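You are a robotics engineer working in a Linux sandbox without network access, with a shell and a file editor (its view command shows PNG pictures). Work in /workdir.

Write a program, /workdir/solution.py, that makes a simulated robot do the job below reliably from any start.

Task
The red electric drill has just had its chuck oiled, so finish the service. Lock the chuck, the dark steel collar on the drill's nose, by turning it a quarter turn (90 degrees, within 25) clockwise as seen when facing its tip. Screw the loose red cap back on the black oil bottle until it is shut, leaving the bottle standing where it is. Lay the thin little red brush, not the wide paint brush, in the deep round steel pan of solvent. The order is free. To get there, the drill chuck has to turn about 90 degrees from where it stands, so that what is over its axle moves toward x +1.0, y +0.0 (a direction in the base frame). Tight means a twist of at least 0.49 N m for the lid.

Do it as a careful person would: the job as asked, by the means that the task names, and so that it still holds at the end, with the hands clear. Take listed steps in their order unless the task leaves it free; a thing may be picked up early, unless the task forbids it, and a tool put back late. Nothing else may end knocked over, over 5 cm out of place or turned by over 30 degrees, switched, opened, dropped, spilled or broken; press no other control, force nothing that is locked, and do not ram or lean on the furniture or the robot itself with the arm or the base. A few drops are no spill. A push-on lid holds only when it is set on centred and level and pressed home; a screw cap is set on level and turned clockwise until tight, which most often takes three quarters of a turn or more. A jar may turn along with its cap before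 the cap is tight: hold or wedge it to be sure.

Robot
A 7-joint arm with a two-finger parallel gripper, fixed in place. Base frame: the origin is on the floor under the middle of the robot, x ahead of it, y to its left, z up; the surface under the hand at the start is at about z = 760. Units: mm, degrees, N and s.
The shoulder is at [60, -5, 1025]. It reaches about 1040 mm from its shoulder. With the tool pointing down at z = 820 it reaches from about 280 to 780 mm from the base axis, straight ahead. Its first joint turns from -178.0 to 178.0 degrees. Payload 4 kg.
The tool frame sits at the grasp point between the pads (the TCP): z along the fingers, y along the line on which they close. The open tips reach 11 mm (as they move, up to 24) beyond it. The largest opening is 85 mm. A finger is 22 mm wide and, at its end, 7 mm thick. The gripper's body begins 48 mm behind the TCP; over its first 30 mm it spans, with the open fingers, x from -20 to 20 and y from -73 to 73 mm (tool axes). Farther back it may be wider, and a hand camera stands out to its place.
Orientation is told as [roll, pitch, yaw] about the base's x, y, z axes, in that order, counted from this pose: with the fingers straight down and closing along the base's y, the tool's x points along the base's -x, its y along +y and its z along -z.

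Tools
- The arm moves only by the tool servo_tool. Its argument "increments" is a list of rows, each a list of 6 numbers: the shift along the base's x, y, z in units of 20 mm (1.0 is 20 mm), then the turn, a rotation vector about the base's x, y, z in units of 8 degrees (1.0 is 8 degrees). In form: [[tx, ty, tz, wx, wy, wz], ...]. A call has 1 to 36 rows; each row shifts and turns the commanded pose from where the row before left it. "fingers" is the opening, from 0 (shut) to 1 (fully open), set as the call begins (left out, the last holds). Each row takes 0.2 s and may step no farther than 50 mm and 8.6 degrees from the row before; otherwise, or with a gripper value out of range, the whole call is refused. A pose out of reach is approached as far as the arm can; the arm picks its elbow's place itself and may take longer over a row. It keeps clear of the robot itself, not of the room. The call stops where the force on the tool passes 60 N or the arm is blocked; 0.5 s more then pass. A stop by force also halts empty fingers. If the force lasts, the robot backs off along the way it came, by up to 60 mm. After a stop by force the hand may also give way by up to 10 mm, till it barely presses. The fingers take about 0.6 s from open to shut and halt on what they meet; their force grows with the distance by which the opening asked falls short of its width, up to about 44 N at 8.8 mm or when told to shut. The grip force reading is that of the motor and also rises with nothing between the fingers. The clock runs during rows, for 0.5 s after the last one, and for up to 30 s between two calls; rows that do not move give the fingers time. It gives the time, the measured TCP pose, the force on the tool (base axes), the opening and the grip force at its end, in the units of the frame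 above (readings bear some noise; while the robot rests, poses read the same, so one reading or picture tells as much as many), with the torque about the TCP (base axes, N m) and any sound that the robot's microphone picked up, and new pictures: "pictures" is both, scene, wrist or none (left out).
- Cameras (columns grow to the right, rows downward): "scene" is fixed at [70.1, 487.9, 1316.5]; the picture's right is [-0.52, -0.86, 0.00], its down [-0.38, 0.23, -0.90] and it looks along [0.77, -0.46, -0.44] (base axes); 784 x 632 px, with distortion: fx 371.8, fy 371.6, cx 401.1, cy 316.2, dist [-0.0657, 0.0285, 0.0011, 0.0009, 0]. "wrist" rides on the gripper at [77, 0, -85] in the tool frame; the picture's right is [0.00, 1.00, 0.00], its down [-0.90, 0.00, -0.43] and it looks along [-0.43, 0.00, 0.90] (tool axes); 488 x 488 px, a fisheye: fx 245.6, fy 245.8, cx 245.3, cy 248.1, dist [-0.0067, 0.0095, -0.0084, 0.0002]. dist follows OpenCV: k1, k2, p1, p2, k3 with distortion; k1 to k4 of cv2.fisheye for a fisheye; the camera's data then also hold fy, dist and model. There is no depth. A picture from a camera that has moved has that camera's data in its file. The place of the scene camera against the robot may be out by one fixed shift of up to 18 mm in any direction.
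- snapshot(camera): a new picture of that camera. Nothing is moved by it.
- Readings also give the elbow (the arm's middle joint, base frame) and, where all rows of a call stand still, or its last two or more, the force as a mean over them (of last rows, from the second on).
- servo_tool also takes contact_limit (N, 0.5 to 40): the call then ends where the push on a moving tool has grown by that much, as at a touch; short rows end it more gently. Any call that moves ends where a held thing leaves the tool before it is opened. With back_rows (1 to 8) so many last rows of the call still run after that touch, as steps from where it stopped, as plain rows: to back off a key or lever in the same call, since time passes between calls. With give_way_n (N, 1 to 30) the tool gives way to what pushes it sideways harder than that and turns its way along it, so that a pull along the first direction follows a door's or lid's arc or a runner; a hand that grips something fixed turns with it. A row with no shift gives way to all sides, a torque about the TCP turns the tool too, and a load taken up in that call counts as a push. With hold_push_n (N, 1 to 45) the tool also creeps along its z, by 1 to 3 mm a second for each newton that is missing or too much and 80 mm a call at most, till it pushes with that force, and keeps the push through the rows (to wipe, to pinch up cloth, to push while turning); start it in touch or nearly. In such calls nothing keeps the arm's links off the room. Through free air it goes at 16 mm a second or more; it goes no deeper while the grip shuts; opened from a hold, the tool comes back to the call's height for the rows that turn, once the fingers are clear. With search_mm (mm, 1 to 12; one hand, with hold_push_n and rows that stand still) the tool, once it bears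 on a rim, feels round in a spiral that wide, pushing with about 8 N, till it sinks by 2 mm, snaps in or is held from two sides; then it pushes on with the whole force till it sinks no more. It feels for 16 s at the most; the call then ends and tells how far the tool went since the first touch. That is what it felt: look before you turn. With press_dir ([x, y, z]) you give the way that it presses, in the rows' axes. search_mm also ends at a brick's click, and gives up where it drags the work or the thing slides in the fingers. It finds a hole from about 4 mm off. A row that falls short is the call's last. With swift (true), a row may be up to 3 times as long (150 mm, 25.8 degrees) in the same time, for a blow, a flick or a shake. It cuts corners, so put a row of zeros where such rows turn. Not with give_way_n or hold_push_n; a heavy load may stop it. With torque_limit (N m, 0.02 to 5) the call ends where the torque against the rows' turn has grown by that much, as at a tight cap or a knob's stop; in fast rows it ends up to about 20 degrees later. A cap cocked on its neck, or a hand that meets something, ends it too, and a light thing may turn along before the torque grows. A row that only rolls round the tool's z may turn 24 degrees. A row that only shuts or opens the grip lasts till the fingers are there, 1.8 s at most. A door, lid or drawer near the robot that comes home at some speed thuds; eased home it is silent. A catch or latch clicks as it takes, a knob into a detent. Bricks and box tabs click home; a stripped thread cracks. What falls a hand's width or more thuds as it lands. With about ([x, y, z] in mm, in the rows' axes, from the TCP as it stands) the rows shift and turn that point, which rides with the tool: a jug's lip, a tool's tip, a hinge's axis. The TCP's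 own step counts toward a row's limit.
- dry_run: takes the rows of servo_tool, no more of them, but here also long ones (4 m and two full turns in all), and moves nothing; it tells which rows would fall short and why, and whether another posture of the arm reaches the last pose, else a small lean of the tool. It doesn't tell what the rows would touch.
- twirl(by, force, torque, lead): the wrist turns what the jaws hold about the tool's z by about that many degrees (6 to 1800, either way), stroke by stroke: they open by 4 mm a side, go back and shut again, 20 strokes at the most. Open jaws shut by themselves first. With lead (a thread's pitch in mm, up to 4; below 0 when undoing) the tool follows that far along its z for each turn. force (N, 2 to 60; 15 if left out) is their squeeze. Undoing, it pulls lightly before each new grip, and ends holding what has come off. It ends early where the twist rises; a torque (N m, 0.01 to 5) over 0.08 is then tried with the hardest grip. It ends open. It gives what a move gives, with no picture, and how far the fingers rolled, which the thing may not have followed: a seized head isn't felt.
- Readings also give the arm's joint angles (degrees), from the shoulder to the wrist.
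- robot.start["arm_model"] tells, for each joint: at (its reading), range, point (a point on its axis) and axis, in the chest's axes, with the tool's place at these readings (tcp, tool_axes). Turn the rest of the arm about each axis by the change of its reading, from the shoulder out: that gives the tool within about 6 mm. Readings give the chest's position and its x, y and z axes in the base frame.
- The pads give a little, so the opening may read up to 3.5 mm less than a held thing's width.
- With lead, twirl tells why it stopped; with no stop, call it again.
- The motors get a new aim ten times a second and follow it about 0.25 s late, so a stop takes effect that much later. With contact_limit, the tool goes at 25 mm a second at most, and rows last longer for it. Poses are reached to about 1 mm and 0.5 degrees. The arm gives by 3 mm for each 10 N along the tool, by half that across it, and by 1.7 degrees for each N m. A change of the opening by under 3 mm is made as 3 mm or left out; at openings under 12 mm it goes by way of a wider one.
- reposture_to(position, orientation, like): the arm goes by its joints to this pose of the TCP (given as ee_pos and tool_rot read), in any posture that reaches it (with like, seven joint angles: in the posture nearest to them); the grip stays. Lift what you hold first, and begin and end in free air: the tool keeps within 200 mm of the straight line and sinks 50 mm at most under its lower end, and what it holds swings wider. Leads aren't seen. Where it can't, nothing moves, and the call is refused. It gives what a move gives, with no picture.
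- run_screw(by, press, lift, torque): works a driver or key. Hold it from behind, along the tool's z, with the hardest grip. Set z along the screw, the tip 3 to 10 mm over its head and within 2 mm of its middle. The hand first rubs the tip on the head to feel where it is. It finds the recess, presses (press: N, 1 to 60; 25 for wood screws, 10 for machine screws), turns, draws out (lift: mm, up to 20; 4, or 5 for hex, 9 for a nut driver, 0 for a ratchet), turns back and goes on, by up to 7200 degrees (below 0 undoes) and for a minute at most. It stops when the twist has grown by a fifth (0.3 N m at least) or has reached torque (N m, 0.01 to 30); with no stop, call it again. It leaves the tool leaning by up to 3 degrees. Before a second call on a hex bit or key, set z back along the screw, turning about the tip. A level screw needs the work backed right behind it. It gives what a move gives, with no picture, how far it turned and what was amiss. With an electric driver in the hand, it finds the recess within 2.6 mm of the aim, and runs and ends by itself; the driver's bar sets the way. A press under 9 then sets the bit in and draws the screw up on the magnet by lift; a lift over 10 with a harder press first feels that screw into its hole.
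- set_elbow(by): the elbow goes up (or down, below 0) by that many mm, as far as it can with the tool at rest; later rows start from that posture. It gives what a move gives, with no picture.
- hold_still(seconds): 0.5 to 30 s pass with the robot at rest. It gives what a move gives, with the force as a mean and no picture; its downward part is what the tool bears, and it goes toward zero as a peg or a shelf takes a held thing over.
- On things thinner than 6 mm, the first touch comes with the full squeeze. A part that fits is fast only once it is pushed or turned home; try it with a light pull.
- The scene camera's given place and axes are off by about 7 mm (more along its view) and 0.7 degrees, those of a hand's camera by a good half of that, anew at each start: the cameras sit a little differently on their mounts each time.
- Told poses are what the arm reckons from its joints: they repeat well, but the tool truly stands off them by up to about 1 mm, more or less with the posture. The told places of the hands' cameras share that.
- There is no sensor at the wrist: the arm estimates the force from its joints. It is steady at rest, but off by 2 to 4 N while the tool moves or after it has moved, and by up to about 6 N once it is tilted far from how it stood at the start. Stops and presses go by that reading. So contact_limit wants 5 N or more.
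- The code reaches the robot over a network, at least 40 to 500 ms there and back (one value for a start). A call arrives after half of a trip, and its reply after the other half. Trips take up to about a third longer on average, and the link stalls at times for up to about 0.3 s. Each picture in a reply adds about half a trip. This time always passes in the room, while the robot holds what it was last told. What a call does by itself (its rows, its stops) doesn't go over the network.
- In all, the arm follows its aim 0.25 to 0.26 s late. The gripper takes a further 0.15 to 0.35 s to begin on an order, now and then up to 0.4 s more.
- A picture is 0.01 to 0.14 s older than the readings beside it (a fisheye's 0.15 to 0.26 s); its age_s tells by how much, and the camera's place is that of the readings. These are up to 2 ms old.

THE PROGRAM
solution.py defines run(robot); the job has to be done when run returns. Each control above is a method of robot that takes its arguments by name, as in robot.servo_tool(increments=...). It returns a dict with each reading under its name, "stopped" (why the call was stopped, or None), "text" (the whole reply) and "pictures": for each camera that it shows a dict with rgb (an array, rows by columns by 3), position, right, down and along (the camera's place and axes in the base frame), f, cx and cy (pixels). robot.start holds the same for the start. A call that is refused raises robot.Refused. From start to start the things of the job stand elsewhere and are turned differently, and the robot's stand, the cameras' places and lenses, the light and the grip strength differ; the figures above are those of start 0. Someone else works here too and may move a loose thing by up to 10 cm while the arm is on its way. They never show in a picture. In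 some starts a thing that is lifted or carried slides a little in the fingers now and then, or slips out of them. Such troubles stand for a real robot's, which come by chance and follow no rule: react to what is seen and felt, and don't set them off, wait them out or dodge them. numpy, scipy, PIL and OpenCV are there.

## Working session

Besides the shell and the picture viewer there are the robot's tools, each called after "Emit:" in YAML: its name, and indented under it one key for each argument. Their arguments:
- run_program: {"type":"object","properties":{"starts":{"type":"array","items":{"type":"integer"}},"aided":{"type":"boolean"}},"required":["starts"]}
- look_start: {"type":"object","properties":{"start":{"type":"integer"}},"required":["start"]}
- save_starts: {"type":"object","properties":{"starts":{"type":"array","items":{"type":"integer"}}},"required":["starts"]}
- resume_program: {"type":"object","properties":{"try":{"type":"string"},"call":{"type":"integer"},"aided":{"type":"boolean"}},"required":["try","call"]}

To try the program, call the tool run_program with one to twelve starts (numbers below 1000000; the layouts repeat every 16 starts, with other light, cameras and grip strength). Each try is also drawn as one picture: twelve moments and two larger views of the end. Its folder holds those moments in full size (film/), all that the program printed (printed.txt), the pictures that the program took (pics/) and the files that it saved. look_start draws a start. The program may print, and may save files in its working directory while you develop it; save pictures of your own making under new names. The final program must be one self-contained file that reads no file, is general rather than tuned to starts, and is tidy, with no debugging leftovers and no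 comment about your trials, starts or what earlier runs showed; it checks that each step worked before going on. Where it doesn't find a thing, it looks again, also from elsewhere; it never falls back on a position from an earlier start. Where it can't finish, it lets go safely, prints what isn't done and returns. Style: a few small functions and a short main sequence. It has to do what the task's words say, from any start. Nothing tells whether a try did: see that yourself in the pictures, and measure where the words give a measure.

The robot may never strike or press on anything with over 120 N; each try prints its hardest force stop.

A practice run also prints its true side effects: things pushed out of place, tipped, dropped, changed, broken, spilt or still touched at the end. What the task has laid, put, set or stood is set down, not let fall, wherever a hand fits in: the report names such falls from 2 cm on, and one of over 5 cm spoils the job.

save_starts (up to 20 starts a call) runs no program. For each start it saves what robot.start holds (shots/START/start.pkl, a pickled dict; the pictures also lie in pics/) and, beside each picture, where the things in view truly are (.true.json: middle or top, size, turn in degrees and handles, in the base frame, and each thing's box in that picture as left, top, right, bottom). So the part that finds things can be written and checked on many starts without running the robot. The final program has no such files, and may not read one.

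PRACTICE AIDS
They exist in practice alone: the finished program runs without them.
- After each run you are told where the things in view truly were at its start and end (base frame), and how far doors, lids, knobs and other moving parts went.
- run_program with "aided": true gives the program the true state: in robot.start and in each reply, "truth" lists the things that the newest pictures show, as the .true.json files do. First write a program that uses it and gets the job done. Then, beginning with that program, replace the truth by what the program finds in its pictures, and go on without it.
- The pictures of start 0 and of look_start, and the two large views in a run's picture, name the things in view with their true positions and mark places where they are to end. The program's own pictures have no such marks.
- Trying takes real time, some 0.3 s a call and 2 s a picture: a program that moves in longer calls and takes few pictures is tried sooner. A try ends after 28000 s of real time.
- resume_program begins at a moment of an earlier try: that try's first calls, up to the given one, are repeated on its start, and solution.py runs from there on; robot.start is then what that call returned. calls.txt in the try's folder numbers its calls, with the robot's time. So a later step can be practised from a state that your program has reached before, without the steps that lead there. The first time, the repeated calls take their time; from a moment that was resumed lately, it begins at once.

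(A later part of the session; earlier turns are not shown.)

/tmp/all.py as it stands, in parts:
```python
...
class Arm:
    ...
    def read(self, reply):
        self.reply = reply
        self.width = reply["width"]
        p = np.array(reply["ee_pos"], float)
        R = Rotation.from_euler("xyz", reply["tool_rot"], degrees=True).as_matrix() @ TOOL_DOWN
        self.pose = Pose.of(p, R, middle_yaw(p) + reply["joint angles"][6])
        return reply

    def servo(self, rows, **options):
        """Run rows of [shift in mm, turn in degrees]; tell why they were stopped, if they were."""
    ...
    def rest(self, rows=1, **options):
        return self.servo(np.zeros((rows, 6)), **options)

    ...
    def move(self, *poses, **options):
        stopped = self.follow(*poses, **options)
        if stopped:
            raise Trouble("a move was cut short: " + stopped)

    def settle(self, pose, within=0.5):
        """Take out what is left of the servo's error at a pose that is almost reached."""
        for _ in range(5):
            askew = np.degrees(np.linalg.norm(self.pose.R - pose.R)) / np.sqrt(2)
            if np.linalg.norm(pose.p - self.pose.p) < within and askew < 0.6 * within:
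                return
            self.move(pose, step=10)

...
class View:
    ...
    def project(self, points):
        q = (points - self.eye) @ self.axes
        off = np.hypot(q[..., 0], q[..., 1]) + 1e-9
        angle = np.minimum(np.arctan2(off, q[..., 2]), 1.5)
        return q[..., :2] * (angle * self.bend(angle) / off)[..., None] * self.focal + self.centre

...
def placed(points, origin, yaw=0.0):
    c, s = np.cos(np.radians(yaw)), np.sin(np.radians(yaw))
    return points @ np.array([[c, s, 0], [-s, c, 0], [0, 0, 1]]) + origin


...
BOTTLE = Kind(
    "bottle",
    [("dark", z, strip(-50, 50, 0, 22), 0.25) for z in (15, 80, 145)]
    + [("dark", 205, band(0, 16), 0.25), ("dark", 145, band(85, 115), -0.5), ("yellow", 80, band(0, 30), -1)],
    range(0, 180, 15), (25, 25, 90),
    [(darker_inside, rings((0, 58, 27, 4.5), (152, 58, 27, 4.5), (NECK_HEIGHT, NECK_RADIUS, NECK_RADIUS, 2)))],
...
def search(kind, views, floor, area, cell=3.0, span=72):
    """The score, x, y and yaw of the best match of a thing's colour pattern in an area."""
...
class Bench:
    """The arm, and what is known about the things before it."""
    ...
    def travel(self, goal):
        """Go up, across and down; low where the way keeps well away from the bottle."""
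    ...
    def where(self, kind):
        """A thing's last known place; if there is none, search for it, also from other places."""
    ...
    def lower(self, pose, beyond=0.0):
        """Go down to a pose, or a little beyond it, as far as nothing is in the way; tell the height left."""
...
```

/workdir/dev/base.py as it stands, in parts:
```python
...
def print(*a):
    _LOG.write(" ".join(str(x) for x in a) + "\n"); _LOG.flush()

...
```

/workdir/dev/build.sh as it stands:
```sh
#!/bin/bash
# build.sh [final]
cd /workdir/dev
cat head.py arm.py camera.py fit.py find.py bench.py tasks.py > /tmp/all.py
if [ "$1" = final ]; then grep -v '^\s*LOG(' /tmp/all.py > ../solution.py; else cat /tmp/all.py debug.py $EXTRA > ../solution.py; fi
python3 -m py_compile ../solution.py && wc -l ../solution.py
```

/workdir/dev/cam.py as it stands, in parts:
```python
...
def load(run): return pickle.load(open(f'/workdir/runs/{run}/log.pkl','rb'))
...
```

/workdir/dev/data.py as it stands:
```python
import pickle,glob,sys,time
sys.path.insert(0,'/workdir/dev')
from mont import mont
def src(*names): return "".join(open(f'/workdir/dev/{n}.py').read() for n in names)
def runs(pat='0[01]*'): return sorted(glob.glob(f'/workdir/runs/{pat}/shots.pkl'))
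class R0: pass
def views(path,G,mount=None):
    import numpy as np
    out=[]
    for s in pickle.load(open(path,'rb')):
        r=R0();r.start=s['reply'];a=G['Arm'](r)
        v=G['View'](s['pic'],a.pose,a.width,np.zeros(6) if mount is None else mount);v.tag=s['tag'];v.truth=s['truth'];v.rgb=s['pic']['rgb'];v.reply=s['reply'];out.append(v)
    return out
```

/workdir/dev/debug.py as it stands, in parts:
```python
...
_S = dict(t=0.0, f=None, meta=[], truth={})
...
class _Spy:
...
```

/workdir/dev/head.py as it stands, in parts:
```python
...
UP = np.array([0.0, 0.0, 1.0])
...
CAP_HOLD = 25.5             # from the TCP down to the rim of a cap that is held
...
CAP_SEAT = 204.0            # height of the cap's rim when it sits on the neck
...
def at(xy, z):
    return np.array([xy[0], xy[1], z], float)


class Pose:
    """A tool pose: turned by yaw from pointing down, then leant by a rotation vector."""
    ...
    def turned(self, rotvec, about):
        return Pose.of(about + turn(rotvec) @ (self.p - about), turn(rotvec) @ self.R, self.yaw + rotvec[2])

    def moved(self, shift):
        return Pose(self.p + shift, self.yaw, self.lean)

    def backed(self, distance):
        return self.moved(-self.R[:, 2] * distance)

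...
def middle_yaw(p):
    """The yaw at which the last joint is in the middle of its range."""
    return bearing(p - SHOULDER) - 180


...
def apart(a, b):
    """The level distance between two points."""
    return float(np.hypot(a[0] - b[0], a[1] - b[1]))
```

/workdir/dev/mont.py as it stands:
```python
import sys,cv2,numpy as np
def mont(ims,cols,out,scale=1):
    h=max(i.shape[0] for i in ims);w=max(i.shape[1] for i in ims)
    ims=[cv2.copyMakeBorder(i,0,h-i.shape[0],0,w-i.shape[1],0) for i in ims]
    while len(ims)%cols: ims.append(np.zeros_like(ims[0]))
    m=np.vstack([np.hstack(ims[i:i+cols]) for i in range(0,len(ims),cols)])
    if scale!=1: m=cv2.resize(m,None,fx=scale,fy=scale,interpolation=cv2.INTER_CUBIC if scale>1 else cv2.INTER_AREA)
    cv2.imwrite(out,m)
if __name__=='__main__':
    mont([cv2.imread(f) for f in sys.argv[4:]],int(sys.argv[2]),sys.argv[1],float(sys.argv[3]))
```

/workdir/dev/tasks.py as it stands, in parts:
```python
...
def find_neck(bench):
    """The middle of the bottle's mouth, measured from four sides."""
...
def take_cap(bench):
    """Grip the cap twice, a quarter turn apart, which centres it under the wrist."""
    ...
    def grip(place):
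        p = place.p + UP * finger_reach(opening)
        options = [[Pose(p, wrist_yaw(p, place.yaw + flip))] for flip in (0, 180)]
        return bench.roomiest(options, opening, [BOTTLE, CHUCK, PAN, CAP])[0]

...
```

```bash
cd /workdir && grep -v '^ *[0-9.]* *  \[[0-9]*\] [0-9]' runs/011_start1/log.txt | cut -c1-150 | head -70; echo; grep -v '^ *[0-9.]* *  \[[0-9]*\] [0-9]' runs/011_start14/log.txt | cut -c1-150 | grep -v pic | head -24
```

```text
   5.8   [4] pic 0 bottle[615, 203, 871]/-27.0 lid[420, 380, 771]/-90.0 chuck[650, 381, 793]/-0.0 brush[403, 273, 765]/-178.0 pan[587, -175, 798]/-27.
  11.2   [7] pic 1 bottle[615, 203, 871]/-27.0 chuck[650, 381, 793]/-0.0 brush[403, 273, 765]/-178.0 pan[587, -175, 798]/-27.0
  16.2   [10] pic 2 bottle[615, 203, 871]/-27.0 lid[420, 380, 771]/-90.0 chuck[650, 381, 793]/-0.0 brush[403, 273, 765]/-178.0 pan[587, -175, 798]/-27
  20.8   [13] pic 3 bottle[615, 203, 871]/-27.0 chuck[650, 381, 793]/-0.0 brush[403, 273, 765]/-178.0 pan[587, -175, 798]/-27.0
  25.3   [16] pic 4 bottle[615, 203, 871]/-27.0 chuck[650, 381, 793]/-0.0 brush[403, 273, 765]/-178.0 pan[587, -175, 798]/-27.0
  30.7   [19] pic 5 bottle[615, 203, 871]/-27.0 lid[420, 380, 771]/-90.0 chuck[650, 381, 793]/-0.0 brush[403, 273, 765]/-178.0 pan[587, -175, 798]/-27
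  30.7 calibrated [-2.6  0.5 -2.  -0.3  0.2 -0. ] 759.7 740
  30.7 locate bottle 6 [614.9 204.2 151.3] 0.67 0.39
  30.7 locate cap 6 [4.199e+02 3.820e+02 1.000e-01] 0.94 0.42
  30.7 locate chuck 6 [650.6 384.7  89.5] 0.77 0.23
  30.7 locate pan 6 [ 588.4 -174.9    1.4] 0.85 0.37
  30.7 locate brush 6 [424.2 275.4   2.2] 0.77 0.35
  46.0   [22] pic 6 bottle[615, 203, 871]/-27.0 lid[420, 380, 771]/-90.0 chuck[650, 381, 793]/-0.0 brush[403, 273, 765]/-178.0 pan[587, -175, 798]/-27
  46.0 locate bottle 1 [614.9 203.1 152.5] 0.64 0.38
  46.0 redness 0.05
  49.4   [25] pic 7 bottle[615, 203, 871]/-27.0 lid[420, 380, 771]/-90.0 chuck[650, 381, 793]/-0.0 brush[403, 273, 765]/-178.0 pan[587, -175, 798]/-27
  54.7   [28] pic 8 bottle[615, 203, 871]/-27.0 lid[420, 380, 771]/-90.0 chuck[650, 381, 793]/-0.0 brush[403, 273, 765]/-178.0 pan[587, -175, 798]/-27
  59.9   [31] pic 9 bottle[615, 203, 871]/-27.0 lid[420, 380, 771]/-90.0 chuck[650, 381, 793]/-0.0 brush[403, 273, 765]/-178.0 pan[587, -175, 798]/-27
  65.2   [34] pic 10 bottle[615, 203, 871]/-27.0 lid[420, 380, 771]/-90.0 chuck[650, 381, 793]/-0.0 brush[403, 273, 765]/-178.0 pan[587, -175, 798]/-2
  65.2 locate bottle 4 [615.2 203.8 152.5] 0.75 0.43
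  65.2 neck [615.3 203.6 970.9] 0.62
  74.0   [38] pic 11 bottle[615, 203, 871]/-27.0 lid[420, 380, 771]/-90.0 chuck[650, 381, 793]/-0.0 brush[403, 273, 765]/-178.0 pan[587, -175, 798]/-2
  74.0 locate cap 1 [ 4.203e+02  3.814e+02 -4.000e-01] 0.77 0.55
  98.8   [56] pic 12 bottle[615, 203, 871]/-27.0 lid[420, 382, 771]/-90.0 chuck[650, 381, 793]/-0.0 brush[403, 273, 765]/-178.0 pan[587, -175, 798]/-2
  98.8 in hand [ 3.9 24.8 14.5] 0.21
 105.1   [59] pic 13 bottle[615, 203, 871]/-27.0 lid[644, 197, 1018]/-116.0 chuck[650, 381, 793]/-0.0 brush[403, 273, 765]/-178.0 pan[587, -175, 798]/
 105.1 in hand [-0.2 29.8  1.6] 0.22
 105.1 locate bottle 1 [615.  204.  -27.4] 0.61 0.54
 115.6 seat [0. 0. 0.] 4.5
 128.1 screw 300 20 0.3 stopped in row 36: the torque grew by the amount asked; the commanded pose is now the measured one
 133.1   [73] pic 14 bottle[616, 201, 871]/-54.0 lid[616, 201, 976]/-33.0 chuck[650, 381, 793]/-0.0 brush[403, 273, 765]/-178.0 pan[587, -175, 798]/-2
 133.1 locate bottle 1 [617.1 202.6 126.2] 0.56 0.33
 133.1 redness 0.65
 133.1 bottle turned -26.3
 159.7   [88] pic 15 bottle[617, 201, 871]/-28.0 lid[617, 201, 976]/-7.0 chuck[650, 381, 793]/-0.0 brush[403, 273, 765]/-178.0 pan[587, -175, 798]/-27
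 159.7 locate bottle 1 [625.7 194.5 151.7] 0.41 0.26
 163.3   [91] pic 16 bottle[617, 201, 871]/-28.0 lid[617, 201, 976]/-7.0 chuck[650, 381, 793]/-0.0 brush[403, 273, 765]/-178.0 pan[587, -175, 798]/-27
 163.3 locate bottle 1 [625.1 194.9 151.4] 0.44 0.25
 163.3 redness 0.64
 163.3 bottle turned -1.1
 178.2 screw 28 26 0.62 None
 185.0   [103] pic 17 bottle[626, 196, 871]/-56.0 lid[626, 196, 976]/-35.0 chuck[650, 381, 793]/-0.0 brush[403, 273, 765]/-178.0 pan[587, -175, 798]/-
 185.0 locate bottle 1 [625.6 197.3 123.7] 0.58 0.48
 185.0 redness 0.65
 185.0 bottle turned -28.8
 208.4   [118] pic 18 bottle[625, 196, 871]/-28.0 lid[625, 196, 976]/-7.0 chuck[650, 381, 793]/-0.0 brush[403, 273, 765]/-178.0 pan[587, -175, 798]/-2
 208.4 locate bottle 1 [634.8 188.7 151.3] 0.4 0.26
 212.0   [121] pic 19 bottle[625, 196, 871]/-28.0 lid[625, 196, 976]/-7.0 chuck[650, 381, 793]/-0.0 brush[403, 273, 765]/-178.0 pan[587, -175, 798]/-2
 212.0 locate bottle 1 [625.5 196.3 152. ] 0.44 0.46
 215.7   [124] pic 20 bottle[625, 196, 871]/-28.0 lid[625, 196, 976]/-7.0 chuck[650, 381, 793]/-0.0 brush[403, 273, 765]/-178.0 pan[587, -175, 798]/-2
 215.7 locate bottle 1 [635.5 188.3 151.4] 0.4 0.26
 219.1   [127] pic 21 bottle[625, 196, 871]/-28.0 lid[625, 196, 976]/-7.0 chuck[650, 381, 793]/-0.0 brush[403, 273, 765]/-178.0 pan[587, -175, 798]/-2
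 219.1 locate bottle 1 [625.4 196.3 152. ] 0.46 0.44
 219.1 TROUBLE the bottle does not stay in one place
 226.1   [131] pic 22 bottle[625, 196, 871]/-28.0 lid[625, 196, 976]/-7.0 chuck[650, 381, 793]/-0.0 brush[403, 273, 765]/-178.0 pan[587, -175, 798]/-2
 231.6   [134] pic 23 bottle[625, 196, 871]/-28.0 lid[625, 196, 976]/-7.0 chuck[650, 381, 793]/-0.0 brush[403, 273, 765]/-178.0 pan[587, -175, 798]/-2
 236.5   [137] pic 24 bottle[625, 196, 871]/-28.0 lid[625, 196, 976]/-7.0 chuck[650, 381, 793]/-0.0 brush[403, 273, 765]/-178.0 pan[587, -175, 798]/-2
 241.0   [140] pic 25 bottle[625, 196, 871]/-28.0 lid[625, 196, 976]/-7.0 chuck[650, 381, 793]/-0.0 brush[403, 273, 765]/-178.0 pan[587, -175, 798]/-2
 245.4   [143] pic 26 bottle[625, 196, 871]/-28.0 lid[625, 196, 976]/-7.0 chuck[650, 381, 793]/-0.0 brush[403, 273, 765]/-178.0 pan[587, -175, 798]/-2
 250.6   [146] pic 27 bottle[625, 196, 871]/-28.0 lid[625, 196, 976]/-7.0 chuck[650, 381, 793]/-0.0 brush[403, 273, 765]/-178.0 pan[587, -175, 798]/-2
 250.6 locate bottle 6 [625.6 197.5 -29.5] 0.54 0.29
 250.6 locate cap 6 [542.5 548.2  -0.8] 0.46 0.23
 250.6 locate chuck 6 [650.8 385.   89.5] 0.79 0.23
 250.6 locate pan 6 [ 588.6 -175.     0. ] 0.85 0.36
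 250.6 locate brush 6 [424.4 275.7   1.7] 0.78 0.31
 262.7   [149] pic 28 bottle[625, 196, 871]/-28.0 lid[625, 196, 976]/-7.0 chuck[650, 381, 793]/-0.0 brush[403, 273, 765]/-178.0 pan[587, -175, 798]/-2
 262.7 locate bottle 1 [628.4 203.3 -27.6] 0.56 0.25
 262.7 redness 0.66
 301.2 screw 300 20 0.3 None
 308.1   [168] pic 29 bottle[630, 203, 871]/43.0 lid[630, 203, 976]/55.0 chuck[650, 381, 793]/-0.0 brush[403, 273, 765]/-178.0 pan[587, -175, 798]/-27

  37.4 calibrated [-0.7  4.  -0.7 -0.3 -0.4 -0.4] 759.8 509
  37.4 locate bottle 6 [604.  220.1  64.5] 0.67 0.27
  37.4 locate cap 6 [420.  331.1   1.4] 0.94 0.44
  37.4 locate chuck 6 [644.  345.8  86.7] 0.72 0.17
  37.4 locate pan 6 [ 6.451e+02 -3.810e+01  4.000e-01] 0.82 0.49
  37.4 locate brush 6 [ 398.2 -100.   131. ] 0.84 0.31
  52.2 locate bottle 1 [594.8 201.9  62. ] 0.72 0.3
  54.7 locate bottle 1 [603.1 220.8  66.8] 0.72 0.45
  57.1 locate bottle 1 [603.4 221.3  66.7] 0.72 0.48
  57.1 redness -0.04
  72.5 locate bottle 4 [604.3 220.5  66.8] 0.76 0.39
  72.5 neck [604.  220.6 971.4] 0.57
  78.5 locate cap 1 [420.4 331.1   0.5] 0.77 0.54
  95.0 in hand [ -5.5  31.  -14. ] 0.11
 100.0 in hand [-73.7 183.1  42.8] 0.22
 100.0 locate bottle 1 [595.7 177.1  80.2] 0.59 0.13
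 100.0 TROUBLE the bottle is not where it was
 134.3 locate bottle 6 [604.4 220.5  65. ] 0.66 0.23
 134.3 locate cap 6 [4.131e+02 3.305e+02 1.000e-01] 0.91 0.28
 134.3 locate chuck 6 [644.2 345.5  86.8] 0.72 0.17
 134.3 locate pan 6 [645.1 -37.9   0.7] 0.82 0.45
 134.3 locate brush 6 [398.2 -99.7 130.7] 0.82 0.25
 145.8 locate bottle 1 [603.2 221.2  66.8] 0.72 0.47
 145.8 redness -0.03
```

```bash
cd /workdir && cat >> dev/data.py <<'E'
def meta(run,G,which=None):
    import numpy as np, cv2, re
    log=open(f'/workdir/runs/{run}/log.txt').read()
    m=re.search(r'calibrated \[(.*?)\] ([\d.]+)',log); mount=np.array(m.group(1).split(),float); floor=float(m.group(2))
    out={}
    for i,s in enumerate(pickle.load(open(f'/workdir/runs/{run}/meta.pkl','rb'))):
        if which is not None and i not in which: continue
        r=R0();r.start=s['reply'];a=G['Arm'](r);pic=dict(s['pic'],rgb=cv2.imdecode(s['jpg'],1))
        v=G['View'](pic,a.pose,a.width,mount);v.truth=s['truth'];v.rgb=pic['rgb'];v.reply=s['reply'];v.floor=floor;out[i]=v
    return out
def draw(im,v,points,col=(0,255,0),k=1):
    import numpy as np, cv2
    cv2.polylines(im,[cv2.convexHull((v.project(points)*k*16+(k-1)*8).astype(np.int32))],True,col,1,cv2.LINE_AA,4)
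E
cat > /tmp/v.py <<'E'
import sys; sys.path.insert(0,'/workdir/dev')
from data import *
exec(src('head','arm','camera','fit','find'))
ims=[]
for run,idx in (('011_start1',[12,13,15,18]),('011_start14',[6,7,14,15])):
  for i,v in meta(run,globals(),idx).items():
    im=(v.rgb[...,::-1]*(0.6+0.4*v.free[...,None])).astype(np.uint8).copy()
    t=v.truth['motor oil bottle'];draw(im,v,placed(BOTTLE.outlines[0][1],at(t['centre'],760),t['yaw']))
    ims.append(im)
mont(ims,4,'/tmp/all.png',1)
E
python3 /tmp/v.py
```

```text
(no output)
```

View /tmp/all.png

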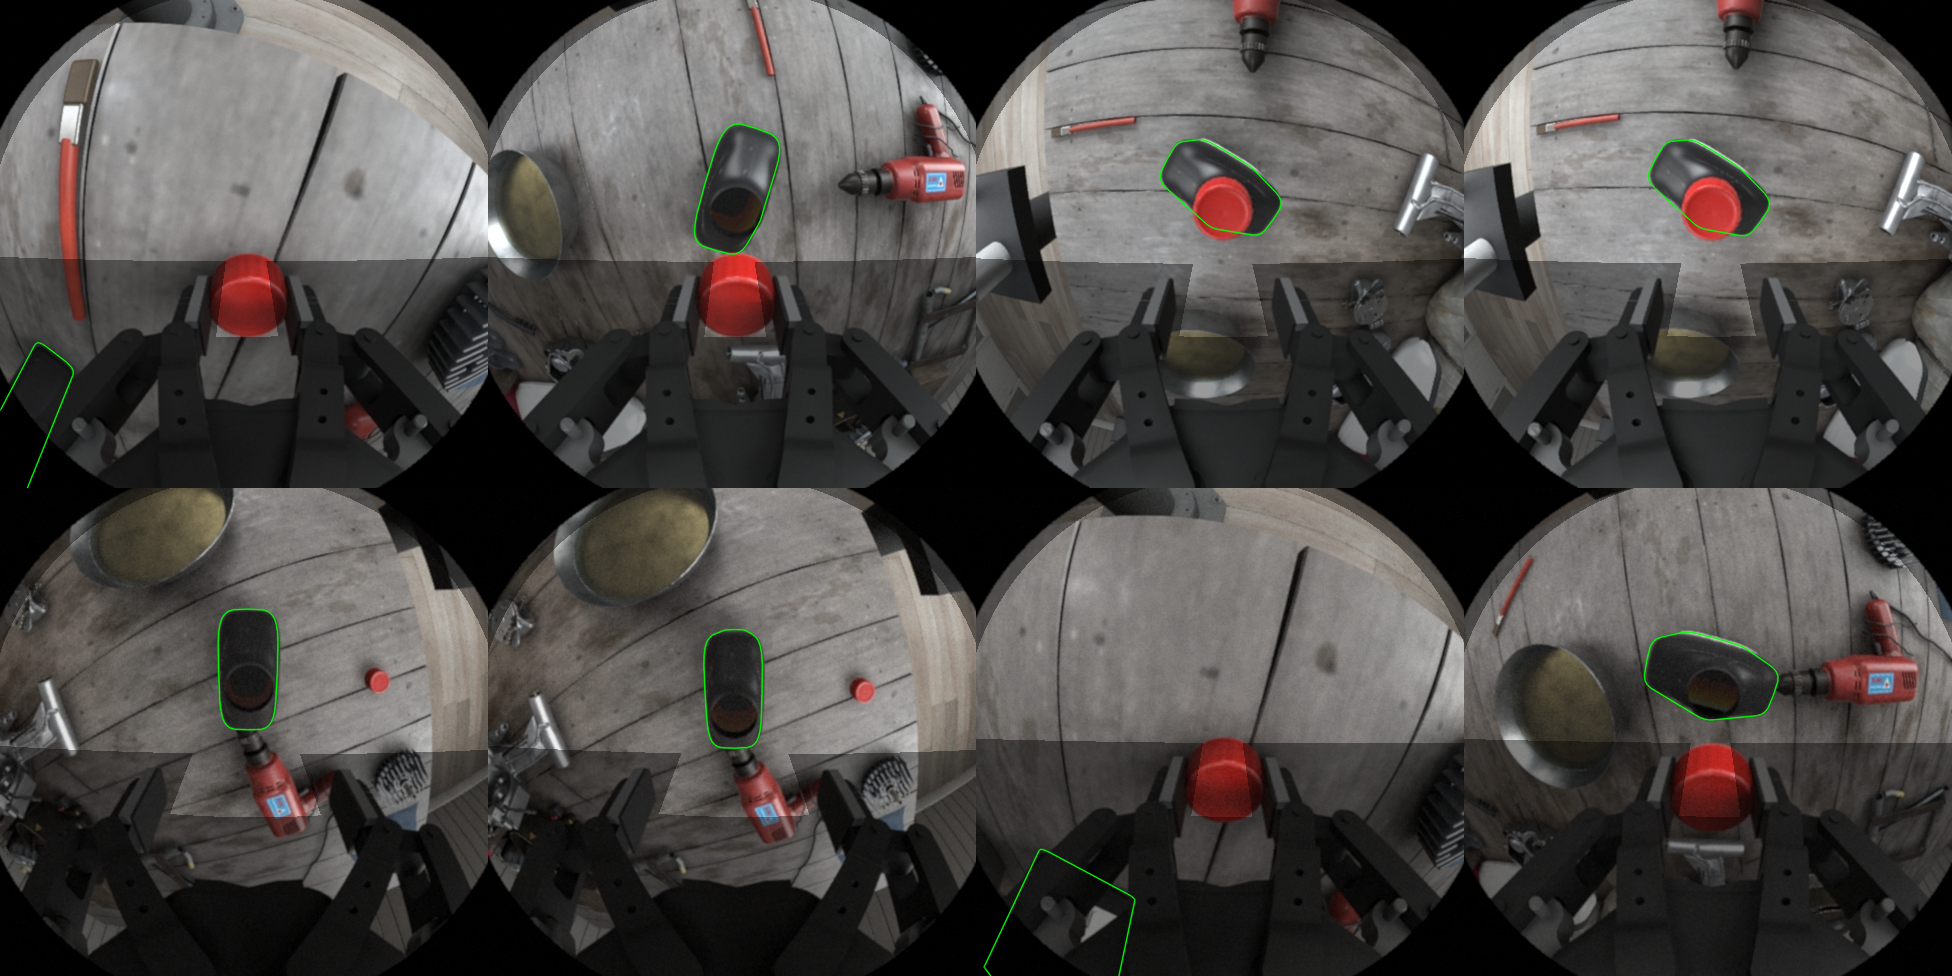

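```bash
cd /workdir && cat > dev/x1.py <<'E'

def run(robot):
    _S["f"] = open("log.txt", "w"); robot = _Spy(robot)
    bench = Bench(robot); arm = bench.arm
    arm.read(robot.reposture_to(position=[520, 120, 1100], orientation=[0, 0, -15], like=[15, 25, 0, 65, 0, 90, 150]))
    bench.where(BOTTLE); neck = find_neck(bench); take_cap(bench)
    seated = Pose(at(neck, bench.floor + CAP_SEAT + CAP_HOLD), middle_yaw(neck) + 150)
    bench.travel(seated.backed(45)); arm.move(seated.backed(26)); arm.settle(seated.backed(26), within=0.3)
    bench.lower(seated, beyond=4)
    def st(tag):
        T = {t["name"]: t for t in arm.reply.get("truth", [])}
        b, l = T.get("motor oil bottle"), T.get("lid")
        LOG("#", tag, "yaw %.1f z %.1f Fz %.0f Tz %.2f" % (arm.pose.yaw, arm.pose.p[2], arm.reply["contact_force"][2], arm.reply["torque"][2]), b and l and (b["yaw"], (l["yaw"] - b["yaw"]) % 360))
    arm.rest(5, hold_push_n=10, pictures="wrist"); st("seat")
    arm.servo([[0, 0, 0, 0, 0, -8]] * 28, hold_push_n=10); st("run")
    arm.rest(5, hold_push_n=26); st("push")
    for i in range(50):
        arm.servo([[0, 0, 0, 0, 0, -1]], hold_push_n=26); st("step")
    for lim in (0.45, 0.55, 0.55, 0.65):
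        arm.grip(55); arm.move(seated.turned(UP * -150, seated.p)); arm.settle(seated.turned(UP * -150, seated.p).moved(-UP)); arm.grip(0); st("regrip")
        arm.rest(6, hold_push_n=26); st("push")
        s = arm.servo([[0, 0, 0, 0, 0, -0.3]] * 24, hold_push_n=26, torque_limit=lim); st("slow %s %s" % (lim, (s or "")[:20]))
    pickle.dump(_S["meta"], open("meta.pkl", "wb"))
E
EXTRA=x1.py dev/build.sh
cat > dev/bench_bottle.py <<'E'
import sys; sys.path.insert(0,'/workdir/dev')
from data import *
exec(src('head','arm','camera','fit','find'))
def LOG(*a): pass
cal=pickle.load(open('/workdir/dev/cal.pkl','rb'))
D=[]
for p in runs():
    V=views(p,globals(),cal[p][0])
    for v in V[9:13]: v.floor=cal[p][1]; D.append(v)
for run in ('011_start1','011_start14'):
    for i,v in meta(run,globals()).items():
        t=v.truth.get('motor oil bottle')
        if t and apart(v.tool.p,t['centre'])<60 and v.tool.p[2]<1060 and i>5: D.append(v)
pickle.dump([dict(v.__dict__,tool=(v.tool.p,v.tool.yaw,v.tool.lean)) for v in D],open('/tmp/bott.pkl','wb'))
print(len(D))
E
python3 dev/bench_bottle.py
```

```text
994 ../solution.py
107
```

Emit:
run_program:
  starts: [4,8]
  aided: true

```text
start 4: the program ran to its end; ended at 231 s after 149 calls; force stops 0; side effects: motor oil was pushed out of place; motor oil/cap is still touched; picture: runs/012_start4/film.png
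truly, at the start (base frame, mm): drill chuck middle [700.0, 331.0, 793.0], turned to -0.0 degrees (shut 0.0, open 360.0); motor oil bottle middle [638.0, 149.0, 871.0], turned -73.0 degrees; small grease brush middle [429.0, 183.0, 765.0], turned -133.0 degrees; parts wash pan middle [661.0, -99.0, 798.0], turned 159.0 degrees; lid middle [470.0, 330.0, 771.0], turned -90.0 degrees
truly, at the end (base frame, mm): drill chuck middle [700.0, 331.0, 793.0], turned to -0.0 degrees (shut 0.0, open 360.0); motor oil bottle middle [647.0, 154.0, 872.0], turned -114.0 degrees; small grease brush middle [429.0, 183.0, 765.0], turned -133.0 degrees; parts wash pan middle [661.0, -99.0, 798.0], turned 159.0 degrees; lid middle [648.0, 153.0, 976.0], turned -32.0 degrees; electric drill middle [652.0, 453.0, 793.0], turned -90.0 degrees; drill trigger middle [654.0, 484.0, 777.0], slid to -0.0 (shut 0.0, open 6.0); black wire offcut middle [644.0, 517.0, 785.0]; lever roller middle [967.0, -40.0, 811.0], turned to 0.1 degrees (shut 0.0, open 360.0); roller lever middle [981.0, -33.0, 814.0], turned to 0.1 degrees (shut 0.0, open 18.0); dark grey wire offcut middle [611.0, 524.0, 781.0]; selector wheel middle [978.0, -80.0, 807.0], turned to 0.0 degrees (shut -36.0, open 36.0)
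truly, parts that move: drill chuck turns from 0 (shut) to 360 (open) degrees: -0 at the start, -0 to -0 on the way, -0 at the end; drill trigger slides from 0 (shut) to 6 (open) mm: -0 at the start, -0 to -0 on the way, -0 at the end; roller lever turns from 0 (shut) to 18 (open) degrees: 0.1 at the start, 0.1 to 0.1 on the way, 0.1 at the end; selector wheel turns from -36 (shut) to 36 (open) degrees: 0 at the start, 0 to 0 on the way, 0 at the end; lever roller turns from 0 (shut) to 360 (open) degrees: 0.1 at the start, 0.1 to 0.1 on the way, 0.1 at the end

start 8: the program ran to its end; ended at 232 s after 149 calls; force stops 0; side effects: motor oil is still touched; picture: runs/012_start8/film.png
truly, at the start (base frame, mm): drill chuck middle [650.0, 381.0, 793.0], turned to -0.0 degrees (shut 0.0, open 360.0); motor oil bottle middle [640.0, 196.0, 871.0], turned 160.0 degrees; small grease brush middle [387.0, 119.0, 765.0], turned 31.0 degrees; parts wash pan middle [662.0, -55.0, 798.0], turned 84.0 degrees
truly, at the end (base frame, mm): drill chuck middle [650.0, 381.0, 793.0], turned to -0.0 degrees (shut 0.0, open 360.0); motor oil bottle middle [643.0, 198.0, 871.0], turned 148.0 degrees; small grease brush middle [387.0, 119.0, 765.0], turned 31.0 degrees; parts wash pan middle [662.0, -55.0, 798.0], turned 84.0 degrees; lever roller middle [917.0, 10.0, 811.0], turned to 0.1 degrees (shut 0.0, open 360.0); electric drill middle [602.0, 503.0, 793.0], turned -90.0 degrees; roller lever middle [931.0, 17.0, 814.0], turned to 0.1 degrees (shut 0.0, open 18.0); drill trigger middle [604.0, 534.0, 777.0], slid to -0.0 (shut 0.0, open 6.0); selector wheel middle [928.0, -30.0, 807.0], turned to 0.0 degrees (shut -36.0, open 36.0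); black wire offcut middle [594.0, 568.0, 785.0]; gear selector middle [933.0, -28.0, 788.0], turned -70.0 degrees; dark grey wire offcut middle [560.0, 575.0, 781.0]
truly, parts that move: drill chuck turns from 0 (shut) to 360 (open) degrees: -0 at the start, -0 to -0 on the way, -0 at the end; drill trigger slides from 0 (shut) to 6 (open) mm: -0 at the start, -0 to -0 on the way, -0 at the end; roller lever turns from 0 (shut) to 18 (open) degrees: 0.1 at the start, 0.1 to 0.1 on the way, 0.1 at the end; selector wheel turns from -36 (shut) to 36 (open) degrees: 0 at the start, 0 to 0 on the way, 0 at the end; lever roller turns from 0 (shut) to 360 (open) degrees: 0.1 at the start, 0.1 to 0.1 on the way, 0.1 at the end
```

```bash
cd /workdir && paste <(grep '#' runs/012_start4/log.txt | cut -c10-75| awk '{printf "%-68s\n",$0}') <(grep '#' runs/012_start8/log.txt | cut -c10-75)
```

```text
seat yaw -15.6 z 993.8 Fz 10 Tz -0.01 (-73.0, 334.0)                	seat yaw -11.5 z 1008.0 Fz 9 Tz 0.14 (160.0, 82.0)
run yaw -239.1 z 991.6 Fz 9 Tz -0.04 (-80.0, 118.0)                 	run yaw -235.4 z 1013.9 Fz 12 Tz 0.01 (147.0, 231.0)
push yaw -239.1 z 990.9 Fz 25 Tz -0.02 (-80.0, 118.0)               	push yaw -235.3 z 1011.9 Fz 24 Tz 0.23 (147.0, 233.0)
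step yaw -239.9 z 990.9 Fz 25 Tz 0.08 (-80.0, 117.0)                	step yaw -236.0 z 1011.7 Fz 23 Tz 0.20 (147.0, 233.0)
step yaw -240.9 z 990.8 Fz 23 Tz -0.03 (-80.0, 116.0)               	step yaw -237.1 z 1011.7 Fz 25 Tz 0.08 (147.0, 232.0)
step yaw -241.9 z 990.8 Fz 27 Tz -0.04 (-80.0, 116.0)               	step yaw -238.3 z 1011.5 Fz 27 Tz 0.03 (147.0, 231.0)
step yaw -243.2 z 990.7 Fz 28 Tz -0.09 (-80.0, 114.0)               	step yaw -239.1 z 1011.3 Fz 25 Tz 0.12 (147.0, 231.0)
step yaw -244.0 z 990.7 Fz 26 Tz -0.02 (-80.0, 114.0)               	step yaw -240.2 z 1011.4 Fz 25 Tz 0.07 (147.0, 230.0)
step yaw -245.0 z 990.7 Fz 26 Tz -0.09 (-80.0, 113.0)               	step yaw -241.1 z 1011.0 Fz 25 Tz 0.14 (147.0, 229.0)
step yaw -246.0 z 990.7 Fz 26 Tz -0.11 (-80.0, 112.0)               	step yaw -242.3 z 1010.9 Fz 24 Tz 0.05 (147.0, 228.0)
step yaw -247.1 z 990.7 Fz 25 Tz -0.03 (-80.0, 111.0)               	step yaw -243.0 z 1010.9 Fz 24 Tz 0.06 (147.0, 228.0)
step yaw -247.9 z 990.7 Fz 25 Tz -0.04 (-80.0, 110.0)               	step yaw -243.9 z 1011.0 Fz 25 Tz 0.05 (146.0, 228.0)
step yaw -249.3 z 990.6 Fz 27 Tz -0.07 (-80.0, 109.0)               	step yaw -245.1 z 1010.8 Fz 25 Tz 0.13 (146.0, 227.0)
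step yaw -250.0 z 990.6 Fz 25 Tz -0.12 (-80.0, 108.0)               	step yaw -246.2 z 1010.8 Fz 27 Tz 0.18 (146.0, 225.0)
step yaw -250.8 z 990.6 Fz 24 Tz -0.01 (-80.0, 107.0)               	step yaw -246.9 z 1010.6 Fz 26 Tz 0.21 (146.0, 225.0)
step yaw -252.0 z 990.5 Fz 28 Tz 0.06 (-80.0, 106.0)                	step yaw -248.2 z 1010.2 Fz 25 Tz 0.16 (146.0, 223.0)
step yaw -253.1 z 990.5 Fz 26 Tz 0.08 (-80.0, 105.0)                	step yaw -248.9 z 1010.1 Fz 26 Tz 0.15 (146.0, 223.0)
step yaw -254.0 z 990.5 Fz 25 Tz -0.02 (-80.0, 104.0)               	step yaw -250.3 z 1010.3 Fz 24 Tz 0.17 (146.0, 221.0)
step yaw -254.9 z 990.5 Fz 26 Tz 0.04 (-80.0, 104.0)                	step yaw -251.0 z 1010.2 Fz 27 Tz 0.07 (146.0, 221.0)
step yaw -255.9 z 990.4 Fz 24 Tz -0.01 (-80.0, 103.0)               	step yaw -252.1 z 1010.3 Fz 26 Tz 0.23 (146.0, 219.0)
step yaw -257.2 z 990.4 Fz 27 Tz -0.04 (-80.0, 101.0)               	step yaw -252.9 z 1010.3 Fz 25 Tz 0.21 (146.0, 219.0)
step yaw -258.0 z 990.4 Fz 27 Tz 0.02 (-80.0, 101.0)                	step yaw -254.1 z 1010.3 Fz 25 Tz 0.07 (146.0, 217.0)
step yaw -258.8 z 990.4 Fz 27 Tz 0.08 (-80.0, 100.0)                	step yaw -254.9 z 1010.3 Fz 27 Tz 0.04 (146.0, 217.0)
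step yaw -259.8 z 990.4 Fz 25 Tz 0.10 (-80.0, 99.0)                 	step yaw -256.3 z 1010.3 Fz 26 Tz 0.06 (146.0, 215.0)
step yaw -260.9 z 990.4 Fz 26 Tz -0.01 (-80.0, 98.0)                	step yaw -257.0 z 1010.2 Fz 26 Tz 0.10 (146.0, 215.0)
step yaw -261.9 z 990.4 Fz 27 Tz 0.02 (-80.0, 97.0)                 	step yaw -258.4 z 1010.0 Fz 27 Tz 0.14 (146.0, 214.0)
step yaw -263.0 z 990.4 Fz 27 Tz -0.01 (-80.0, 96.0)                	step yaw -259.0 z 1010.0 Fz 26 Tz 0.11 (146.0, 213.0)
step yaw -263.7 z 990.4 Fz 26 Tz 0.00 (-80.0, 95.0)                 	step yaw -260.2 z 1010.0 Fz 25 Tz 0.13 (146.0, 212.0)
step yaw -265.0 z 990.4 Fz 24 Tz 0.04 (-80.0, 94.0)                 	step yaw -261.1 z 1009.8 Fz 26 Tz 0.23 (146.0, 211.0)
step yaw -265.8 z 990.4 Fz 26 Tz 0.02 (-80.0, 93.0)                 	step yaw -262.2 z 1009.8 Fz 26 Tz 0.12 (145.0, 211.0)
step yaw -267.0 z 990.4 Fz 25 Tz 0.04 (-80.0, 92.0)                 	step yaw -263.1 z 1009.9 Fz 27 Tz 0.15 (145.0, 210.0)
step yaw -267.6 z 990.3 Fz 25 Tz -0.04 (-80.0, 91.0)                	step yaw -264.3 z 1009.8 Fz 26 Tz 0.09 (145.0, 209.0)
step yaw -268.8 z 990.3 Fz 28 Tz 0.15 (-80.0, 90.0)                 	step yaw -265.0 z 1009.8 Fz 26 Tz 0.19 (145.0, 208.0)
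step yaw -269.8 z 990.3 Fz 26 Tz 0.00 (-80.0, 89.0)                 	step yaw -266.3 z 1009.9 Fz 26 Tz 0.15 (145.0, 207.0)
step yaw -270.7 z 990.3 Fz 26 Tz 0.09 (-80.0, 88.0)                 	step yaw -266.9 z 1009.9 Fz 26 Tz 0.19 (145.0, 206.0)
step yaw -271.7 z 990.3 Fz 26 Tz 0.18 (-80.0, 87.0)                 	step yaw -268.2 z 1010.1 Fz 27 Tz 0.26 (145.0, 205.0)
step yaw -272.7 z 990.2 Fz 26 Tz 0.19 (-80.0, 87.0)                 	step yaw -268.8 z 1010.1 Fz 26 Tz 0.21 (145.0, 204.0)
step yaw -273.5 z 990.2 Fz 26 Tz 0.27 (-80.0, 86.0)                 	step yaw -270.0 z 1010.0 Fz 26 Tz 0.19 (145.0, 203.0)
step yaw -274.4 z 990.1 Fz 25 Tz 0.29 (-80.0, 85.0)                 	step yaw -271.1 z 1010.1 Fz 26 Tz 0.15 (145.0, 202.0)
step yaw -275.3 z 990.1 Fz 26 Tz 0.30 (-80.0, 85.0)                 	step yaw -272.3 z 1010.1 Fz 27 Tz 0.16 (145.0, 201.0)
step yaw -276.4 z 990.0 Fz 26 Tz 0.43 (-80.0, 84.0)                 	step yaw -272.9 z 1010.1 Fz 26 Tz 0.20 (145.0, 200.0)
step yaw -277.8 z 989.9 Fz 27 Tz 0.21 (-81.0, 84.0)                 	step yaw -274.1 z 1010.1 Fz 25 Tz 0.14 (145.0, 199.0)
step yaw -279.0 z 989.9 Fz 26 Tz 0.13 (-82.0, 83.0)                 	step yaw -275.2 z 1010.0 Fz 25 Tz 0.18 (145.0, 198.0)
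step yaw -279.4 z 989.8 Fz 26 Tz 0.32 (-83.0, 84.0)                 	step yaw -275.9 z 1010.0 Fz 25 Tz 0.16 (145.0, 197.0)
step yaw -280.8 z 989.8 Fz 27 Tz 0.31 (-83.0, 83.0)                 	step yaw -277.1 z 1010.3 Fz 25 Tz 0.09 (145.0, 196.0)
step yaw -282.0 z 989.8 Fz 25 Tz 0.03 (-84.0, 83.0)                 	step yaw -278.2 z 1010.4 Fz 27 Tz 0.22 (145.0, 195.0)
step yaw -282.8 z 989.5 Fz 24 Tz 0.17 (-85.0, 83.0)                 	step yaw -278.9 z 1010.2 Fz 26 Tz 0.17 (145.0, 194.0)
step yaw -283.6 z 989.5 Fz 26 Tz 0.17 (-86.0, 83.0)                 	step yaw -280.1 z 1010.4 Fz 25 Tz 0.19 (145.0, 193.0)
step yaw -284.7 z 989.4 Fz 27 Tz 0.22 (-87.0, 84.0)                 	step yaw -281.1 z 1010.4 Fz 26 Tz 0.06 (145.0, 192.0)
step yaw -285.6 z 989.3 Fz 27 Tz 0.32 (-87.0, 83.0)                 	step yaw -282.1 z 1010.4 Fz 26 Tz 0.06 (145.0, 191.0)
step yaw -286.6 z 989.5 Fz 25 Tz 0.25 (-88.0, 83.0)                 	step yaw -283.1 z 1010.2 Fz 27 Tz 0.23 (145.0, 190.0)
step yaw -287.4 z 989.4 Fz 27 Tz 0.31 (-88.0, 82.0)                 	step yaw -284.0 z 1010.2 Fz 27 Tz 0.22 (145.0, 189.0)
step yaw -288.6 z 989.4 Fz 27 Tz 0.29 (-89.0, 82.0)                 	step yaw -285.1 z 1010.3 Fz 25 Tz 0.18 (145.0, 188.0)
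regrip yaw -165.3 z 989.3 Fz 2 Tz 0.03 (-89.0, 82.0)                	regrip yaw -161.7 z 987.7 Fz 1 Tz 0.11 None
push yaw -165.3 z 988.9 Fz 26 Tz 0.05 (-89.0, 82.0)                 	push yaw -161.7 z 983.8 Fz 21 Tz 0.07 None
slow 0.45  yaw -172.4 z 989.1 Fz 26 Tz 0.05 (-96.0, 82.0)           	slow 0.45  yaw -168.3 z 983.1 Fz 26 Tz 0.19 None
regrip yaw -165.6 z 989.0 Fz 2 Tz -0.08 (-96.0, 82.0)               	regrip yaw -161.7 z 988.2 Fz -1 Tz 0.11 None
push yaw -165.6 z 988.8 Fz 26 Tz -0.18 (-96.0, 82.0)                	push yaw -161.9 z 983.5 Fz 24 Tz 0.03 None
slow 0.55  yaw -172.1 z 988.6 Fz 24 Tz 0.06 (-101.0, 82.0)          	slow 0.55  yaw -168.2 z 983.1 Fz 27 Tz 0.48 None
regrip yaw -165.4 z 988.7 Fz 1 Tz -0.15 (-101.0, 82.0)              	regrip yaw -161.4 z 988.0 Fz -1 Tz 0.08 None
push yaw -165.3 z 988.4 Fz 25 Tz -0.08 (-101.0, 82.0)               	push yaw -161.8 z 983.7 Fz 23 Tz 0.00 None
slow 0.55  yaw -172.4 z 988.3 Fz 26 Tz 0.04 (-108.0, 83.0)          	slow 0.55  yaw -167.6 z 983.2 Fz 26 Tz 0.49 None
regrip yaw -165.4 z 989.2 Fz 0 Tz -0.18 (-108.0, 83.0)              	regrip yaw -161.3 z 987.8 Fz 1 Tz 0.02 None
push yaw -165.3 z 989.0 Fz 28 Tz 0.09 (-108.0, 83.0)                	push yaw -161.6 z 983.6 Fz 22 Tz 0.01 None
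slow 0.65  yaw -172.1 z 988.9 Fz 26 Tz 0.05 (-114.0, 82.0)          	slow 0.65  yaw -167.8 z 982.9 Fz 24 Tz 0.38 None
```

```bash
cd /workdir && for s in 8 4; do grep -v '#' runs/012_start$s/log.txt | sed -n '/ neck /,/hold_push/p' | cut -c1-170 | grep -v "^ *[0-9.]*   \[[0-9]*\] 1  p" | tail -19; done; grep -n "seat" -B8 -A4 runs/011_start1/log.txt | head -16| cut -c1-170
```

```text
  66.3 neck [640.  196.2 973.3] 0.54
  69.4   [32] 1 {'fingers': 0.73} p [666.0, 183.1, 1034.5] [-0.1, 0.0, -26.3] F [0.5, -0.3, 0.7] Tz 0.07 w 61.9 g 0.2 j7 137.7  
  73.4   [33] 16  p [420.3, 381.2, 860.2] [0.0, 0.3, -73.5] F [-1.3, -1.9, 1.5] Tz 0.12 w 62.4 g 0.0 j7 66.4  
  74.2   [35] pic 10 bottle[640, 196, 871]/160.0 lid[420, 380, 771]/-90.0 chuck[650, 381, 793]/-0.0 brush[387, 119, 765]/31.0 pan[662, -55, 798]/84.0
  74.2 locate cap 1 [4.207e+02 3.808e+02 2.000e-01] 0.77 0.56
  76.5   [36] 5  p [420.7, 381.2, 815.5] [-0.1, -0.1, -73.5] F [0.7, 0.0, 1.2] Tz 0.12 w 62.4 g 0.1 j7 66.0  
  79.4   [37] 11 {'contact_limit': 6} p [419.8, 380.7, 785.9] [-0.1, -0.1, -73.5] F [1.2, 1.1, 1.0] Tz 0.12 w 61.9 g 0.0 j7 66.1  
  83.2   [40] 1 {'fingers': 0.0} p [421.3, 381.5, 786.3] [0.1, 0.3, -73.5] F [1.7, 1.2, -0.1] Tz 0.11 w 39.6 g 34.9 j7 67.5  
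  84.5   [41] 1 {'fingers': 0.73} p [421.3, 381.5, 786.3] [0.1, 0.3, -73.5] F [1.5, 1.3, -0.1] Tz 0.11 w 62.4 g 0.1 j7 67.5  
  87.6   [42] 12  p [420.4, 380.0, 784.8] [0.3, -0.1, 16.9] F [-0.6, -0.3, 0.4] Tz 0.08 w 62.4 g 0.0 j7 138.6  
  90.8   [45] 1 {'fingers': 0.0} p [420.4, 381.0, 785.2] [-0.1, 0.0, 16.7] F [-1.3, -0.1, -1.3] Tz 0.13 w 39.1 g 35.0 j7 138.3  
  95.1   [46] 18  p [640.0, 195.9, 1034.2] [0.0, -0.1, -11.2] F [-1.1, -0.2, 2.1] Tz 0.13 w 39.1 g 34.6 j7 146.6  
 102.3   [53] 11 {'contact_limit': 6} p [640.3, 195.9, 1007.9] [0.1, 0.1, -11.4] F [-0.3, -0.5, 1.0] Tz 0.09 w 39.1 g 34.7 j7 146.0 stopped in row 6: the force on the too
 104.7   [55] 9 {'contact_limit': 6} p [640.2, 196.1, 1008.1] [0.1, 0.1, -11.4] F [-0.7, -1.5, 1.7] Tz 0.17 w 39.1 g 35.3 j7 146.0 stopped in row 4: the force on the tool
 107.3   [57] 5 {'hold_push_n': 10, 'pictures': 'wrist'} p [640.3, 196.4, 1008.0] [0.1, 0.0, -11.5] F [-0.6, -1.4, 9.4] Tz 0.14 w 39.1 g 34.3 j7 145.8  
  56.1 neck [637.8 149.1 972.7] 0.64
  59.0   [32] 1 {'fingers': 0.73} p [662.7, 133.2, 1034.3] [0.0, 0.0, -30.6] F [0.4, -2.9, 1.0] Tz -0.09 w 62.4 g 0.2 j7 136.6  
  62.8   [33] 15  p [471.2, 329.2, 860.6] [0.0, 0.1, -96.0] F [0.8, -2.5, 0.5] Tz -0.05 w 62.4 g 0.1 j7 51.9  
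  63.8   [35] pic 10 bottle[638, 149, 871]/-73.0 lid[470, 330, 771]/-90.0 chuck[700, 331, 793]/-0.0 brush[429, 183, 765]/-133.0 pan[661, -99, 798]/159.0
  63.8 locate cap 1 [470.4 330.2   1.6] 0.77 0.55
  66.2   [36] 5  p [471.0, 330.1, 815.4] [-0.2, -0.3, -96.5] F [1.0, -2.6, 1.5] Tz -0.07 w 62.4 g 0.1 j7 52.4  
  69.0   [37] 10 {'contact_limit': 6} p [469.6, 330.2, 785.4] [0.0, 0.1, -96.0] F [1.4, -1.3, 0.5] Tz 0.04 w 62.1 g 0.1 j7 53.1  
  76.0   [43] 1 {'fingers': 0.0} p [470.2, 330.4, 785.5] [-0.1, -0.1, -96.4] F [1.3, -0.8, -1.2] Tz 0.01 w 39.2 g 31.1 j7 52.6  
  77.3   [44] 1 {'fingers': 0.73} p [470.2, 330.4, 785.5] [-0.1, -0.1, -96.4] F [1.3, -0.8, -1.2] Tz 0.01 w 62.4 g 0.2 j7 52.6  
  80.5   [45] 12  p [470.7, 330.7, 785.5] [0.1, -0.1, -6.2] F [0.2, -1.7, -2.2] Tz -0.01 w 62.4 g 0.1 j7 123.2  
  87.3   [51] 1 {'fingers': 0.0} p [471.0, 330.5, 786.4] [0.3, 0.2, -6.4] F [1.2, -1.9, -0.7] Tz -0.11 w 39.2 g 30.3 j7 123.5  
  91.6   [52] 17  p [637.6, 148.7, 1034.4] [-0.2, 0.1, -15.4] F [0.2, -1.1, -1.5] Tz -0.02 w 39.2 g 30.6 j7 145.5  
 100.2   [59] 10 {'contact_limit': 6} p [638.4, 147.9, 993.8] [0.2, 0.1, -15.5] F [0.8, -1.4, 0.1] Tz -0.12 w 39.2 g 30.1 j7 144.9 stopped in row 10: the force on the too
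 102.0   [60] 5 {'hold_push_n': 10, 'pictures': 'wrist'} p [638.2, 147.9, 993.8] [0.4, -0.3, -15.6] F [0.3, -2.1, 9.9] Tz -0.01 w 39.2 g 30.3 j7 144.8  
73- 105.1 locate bottle 1 [615.  204.  -27.4] 0.61 0.54
74- 107.8   [60] 2  p [615.3, 204.6, 1015.2] [0.0, -0.1, -9.8] F [1.7, 0.4, 0.3] Tz 0.15 w 39.1 g 40.0 j7 144.1  
75- 108.8   [61] 1  p [615.8, 203.1, 1014.9] [0.4, 0.3, -10.2] F [2.1, -1.3, -0.6] Tz 0.16 w 39.1 g 39.4 j7 144.0  
76- 109.9   [62] 1  p [615.1, 203.5, 1015.5] [-0.1, -0.3, -9.5] F [2.2, -1.3, -0.8] Tz -0.02 w 39.1 g 39.9 j7 144.2  
77- 110.9   [63] 1  p [615.3, 203.6, 1015.3] [0.0, 0.5, -10.1] F [1.0, 0.1, 0.5] Tz -0.07 w 39.1 g 39.6 j7 144.0  
78- 111.9   [64] 1  p [615.1, 203.7, 1015.5] [-0.1, -0.3, -10.0] F [1.8, -0.4, 0.5] Tz 0.16 w 39.1 g 40.0 j7 143.8  
79- 113.0   [65] 1  p [615.2, 203.7, 1015.2] [-0.1, -0.2, -9.5] F [2.3, 0.4, -0.4] Tz 0.12 w 39.1 g 39.7 j7 144.2  
80- 115.6   [66] 10 {'contact_limit': 6} p [615.4, 203.5, 993.7] [0.1, -0.1, -9.9] F [0.9, 1.4, 0.3] Tz -0.01 w 39.1 g 39.5 j7 144.3 stopped in row 9: the force on the to
81: 115.6 seat [0. 0. 0.] 4.5
82- 117.4   [67] 5 {'hold_push_n': 20} p [615.3, 203.4, 993.7] [0.1, -0.3, -10.0] F [-2.9, -1.5, 19.3] Tz 0.01 w 39.1 g 40.0 j7 144.1  
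83- 128.1   [68] 36 {'hold_push_n': 20, 'torque_limit': 0.3} p [617.0, 202.2, 990.9] [-0.4, -0.2, 72.2] F [2.5, 2.8, -1.5] Tz -0.05 w 39.1 g 39.5 j7 -111.4 stopped in row
84- 128.1 screw 300 20 0.3 stopped in row 36: the torque grew by the amount asked; the commanded pose is now the measured one
85- 129.3   [69] 1 {'fingers': 0.62} p [617.7, 201.0, 990.8] [-0.3, -0.2, 72.1] F [3.8, -0.1, 0.0] Tz -0.04 w 52.8 g 0.2 j7 -111.3  
```

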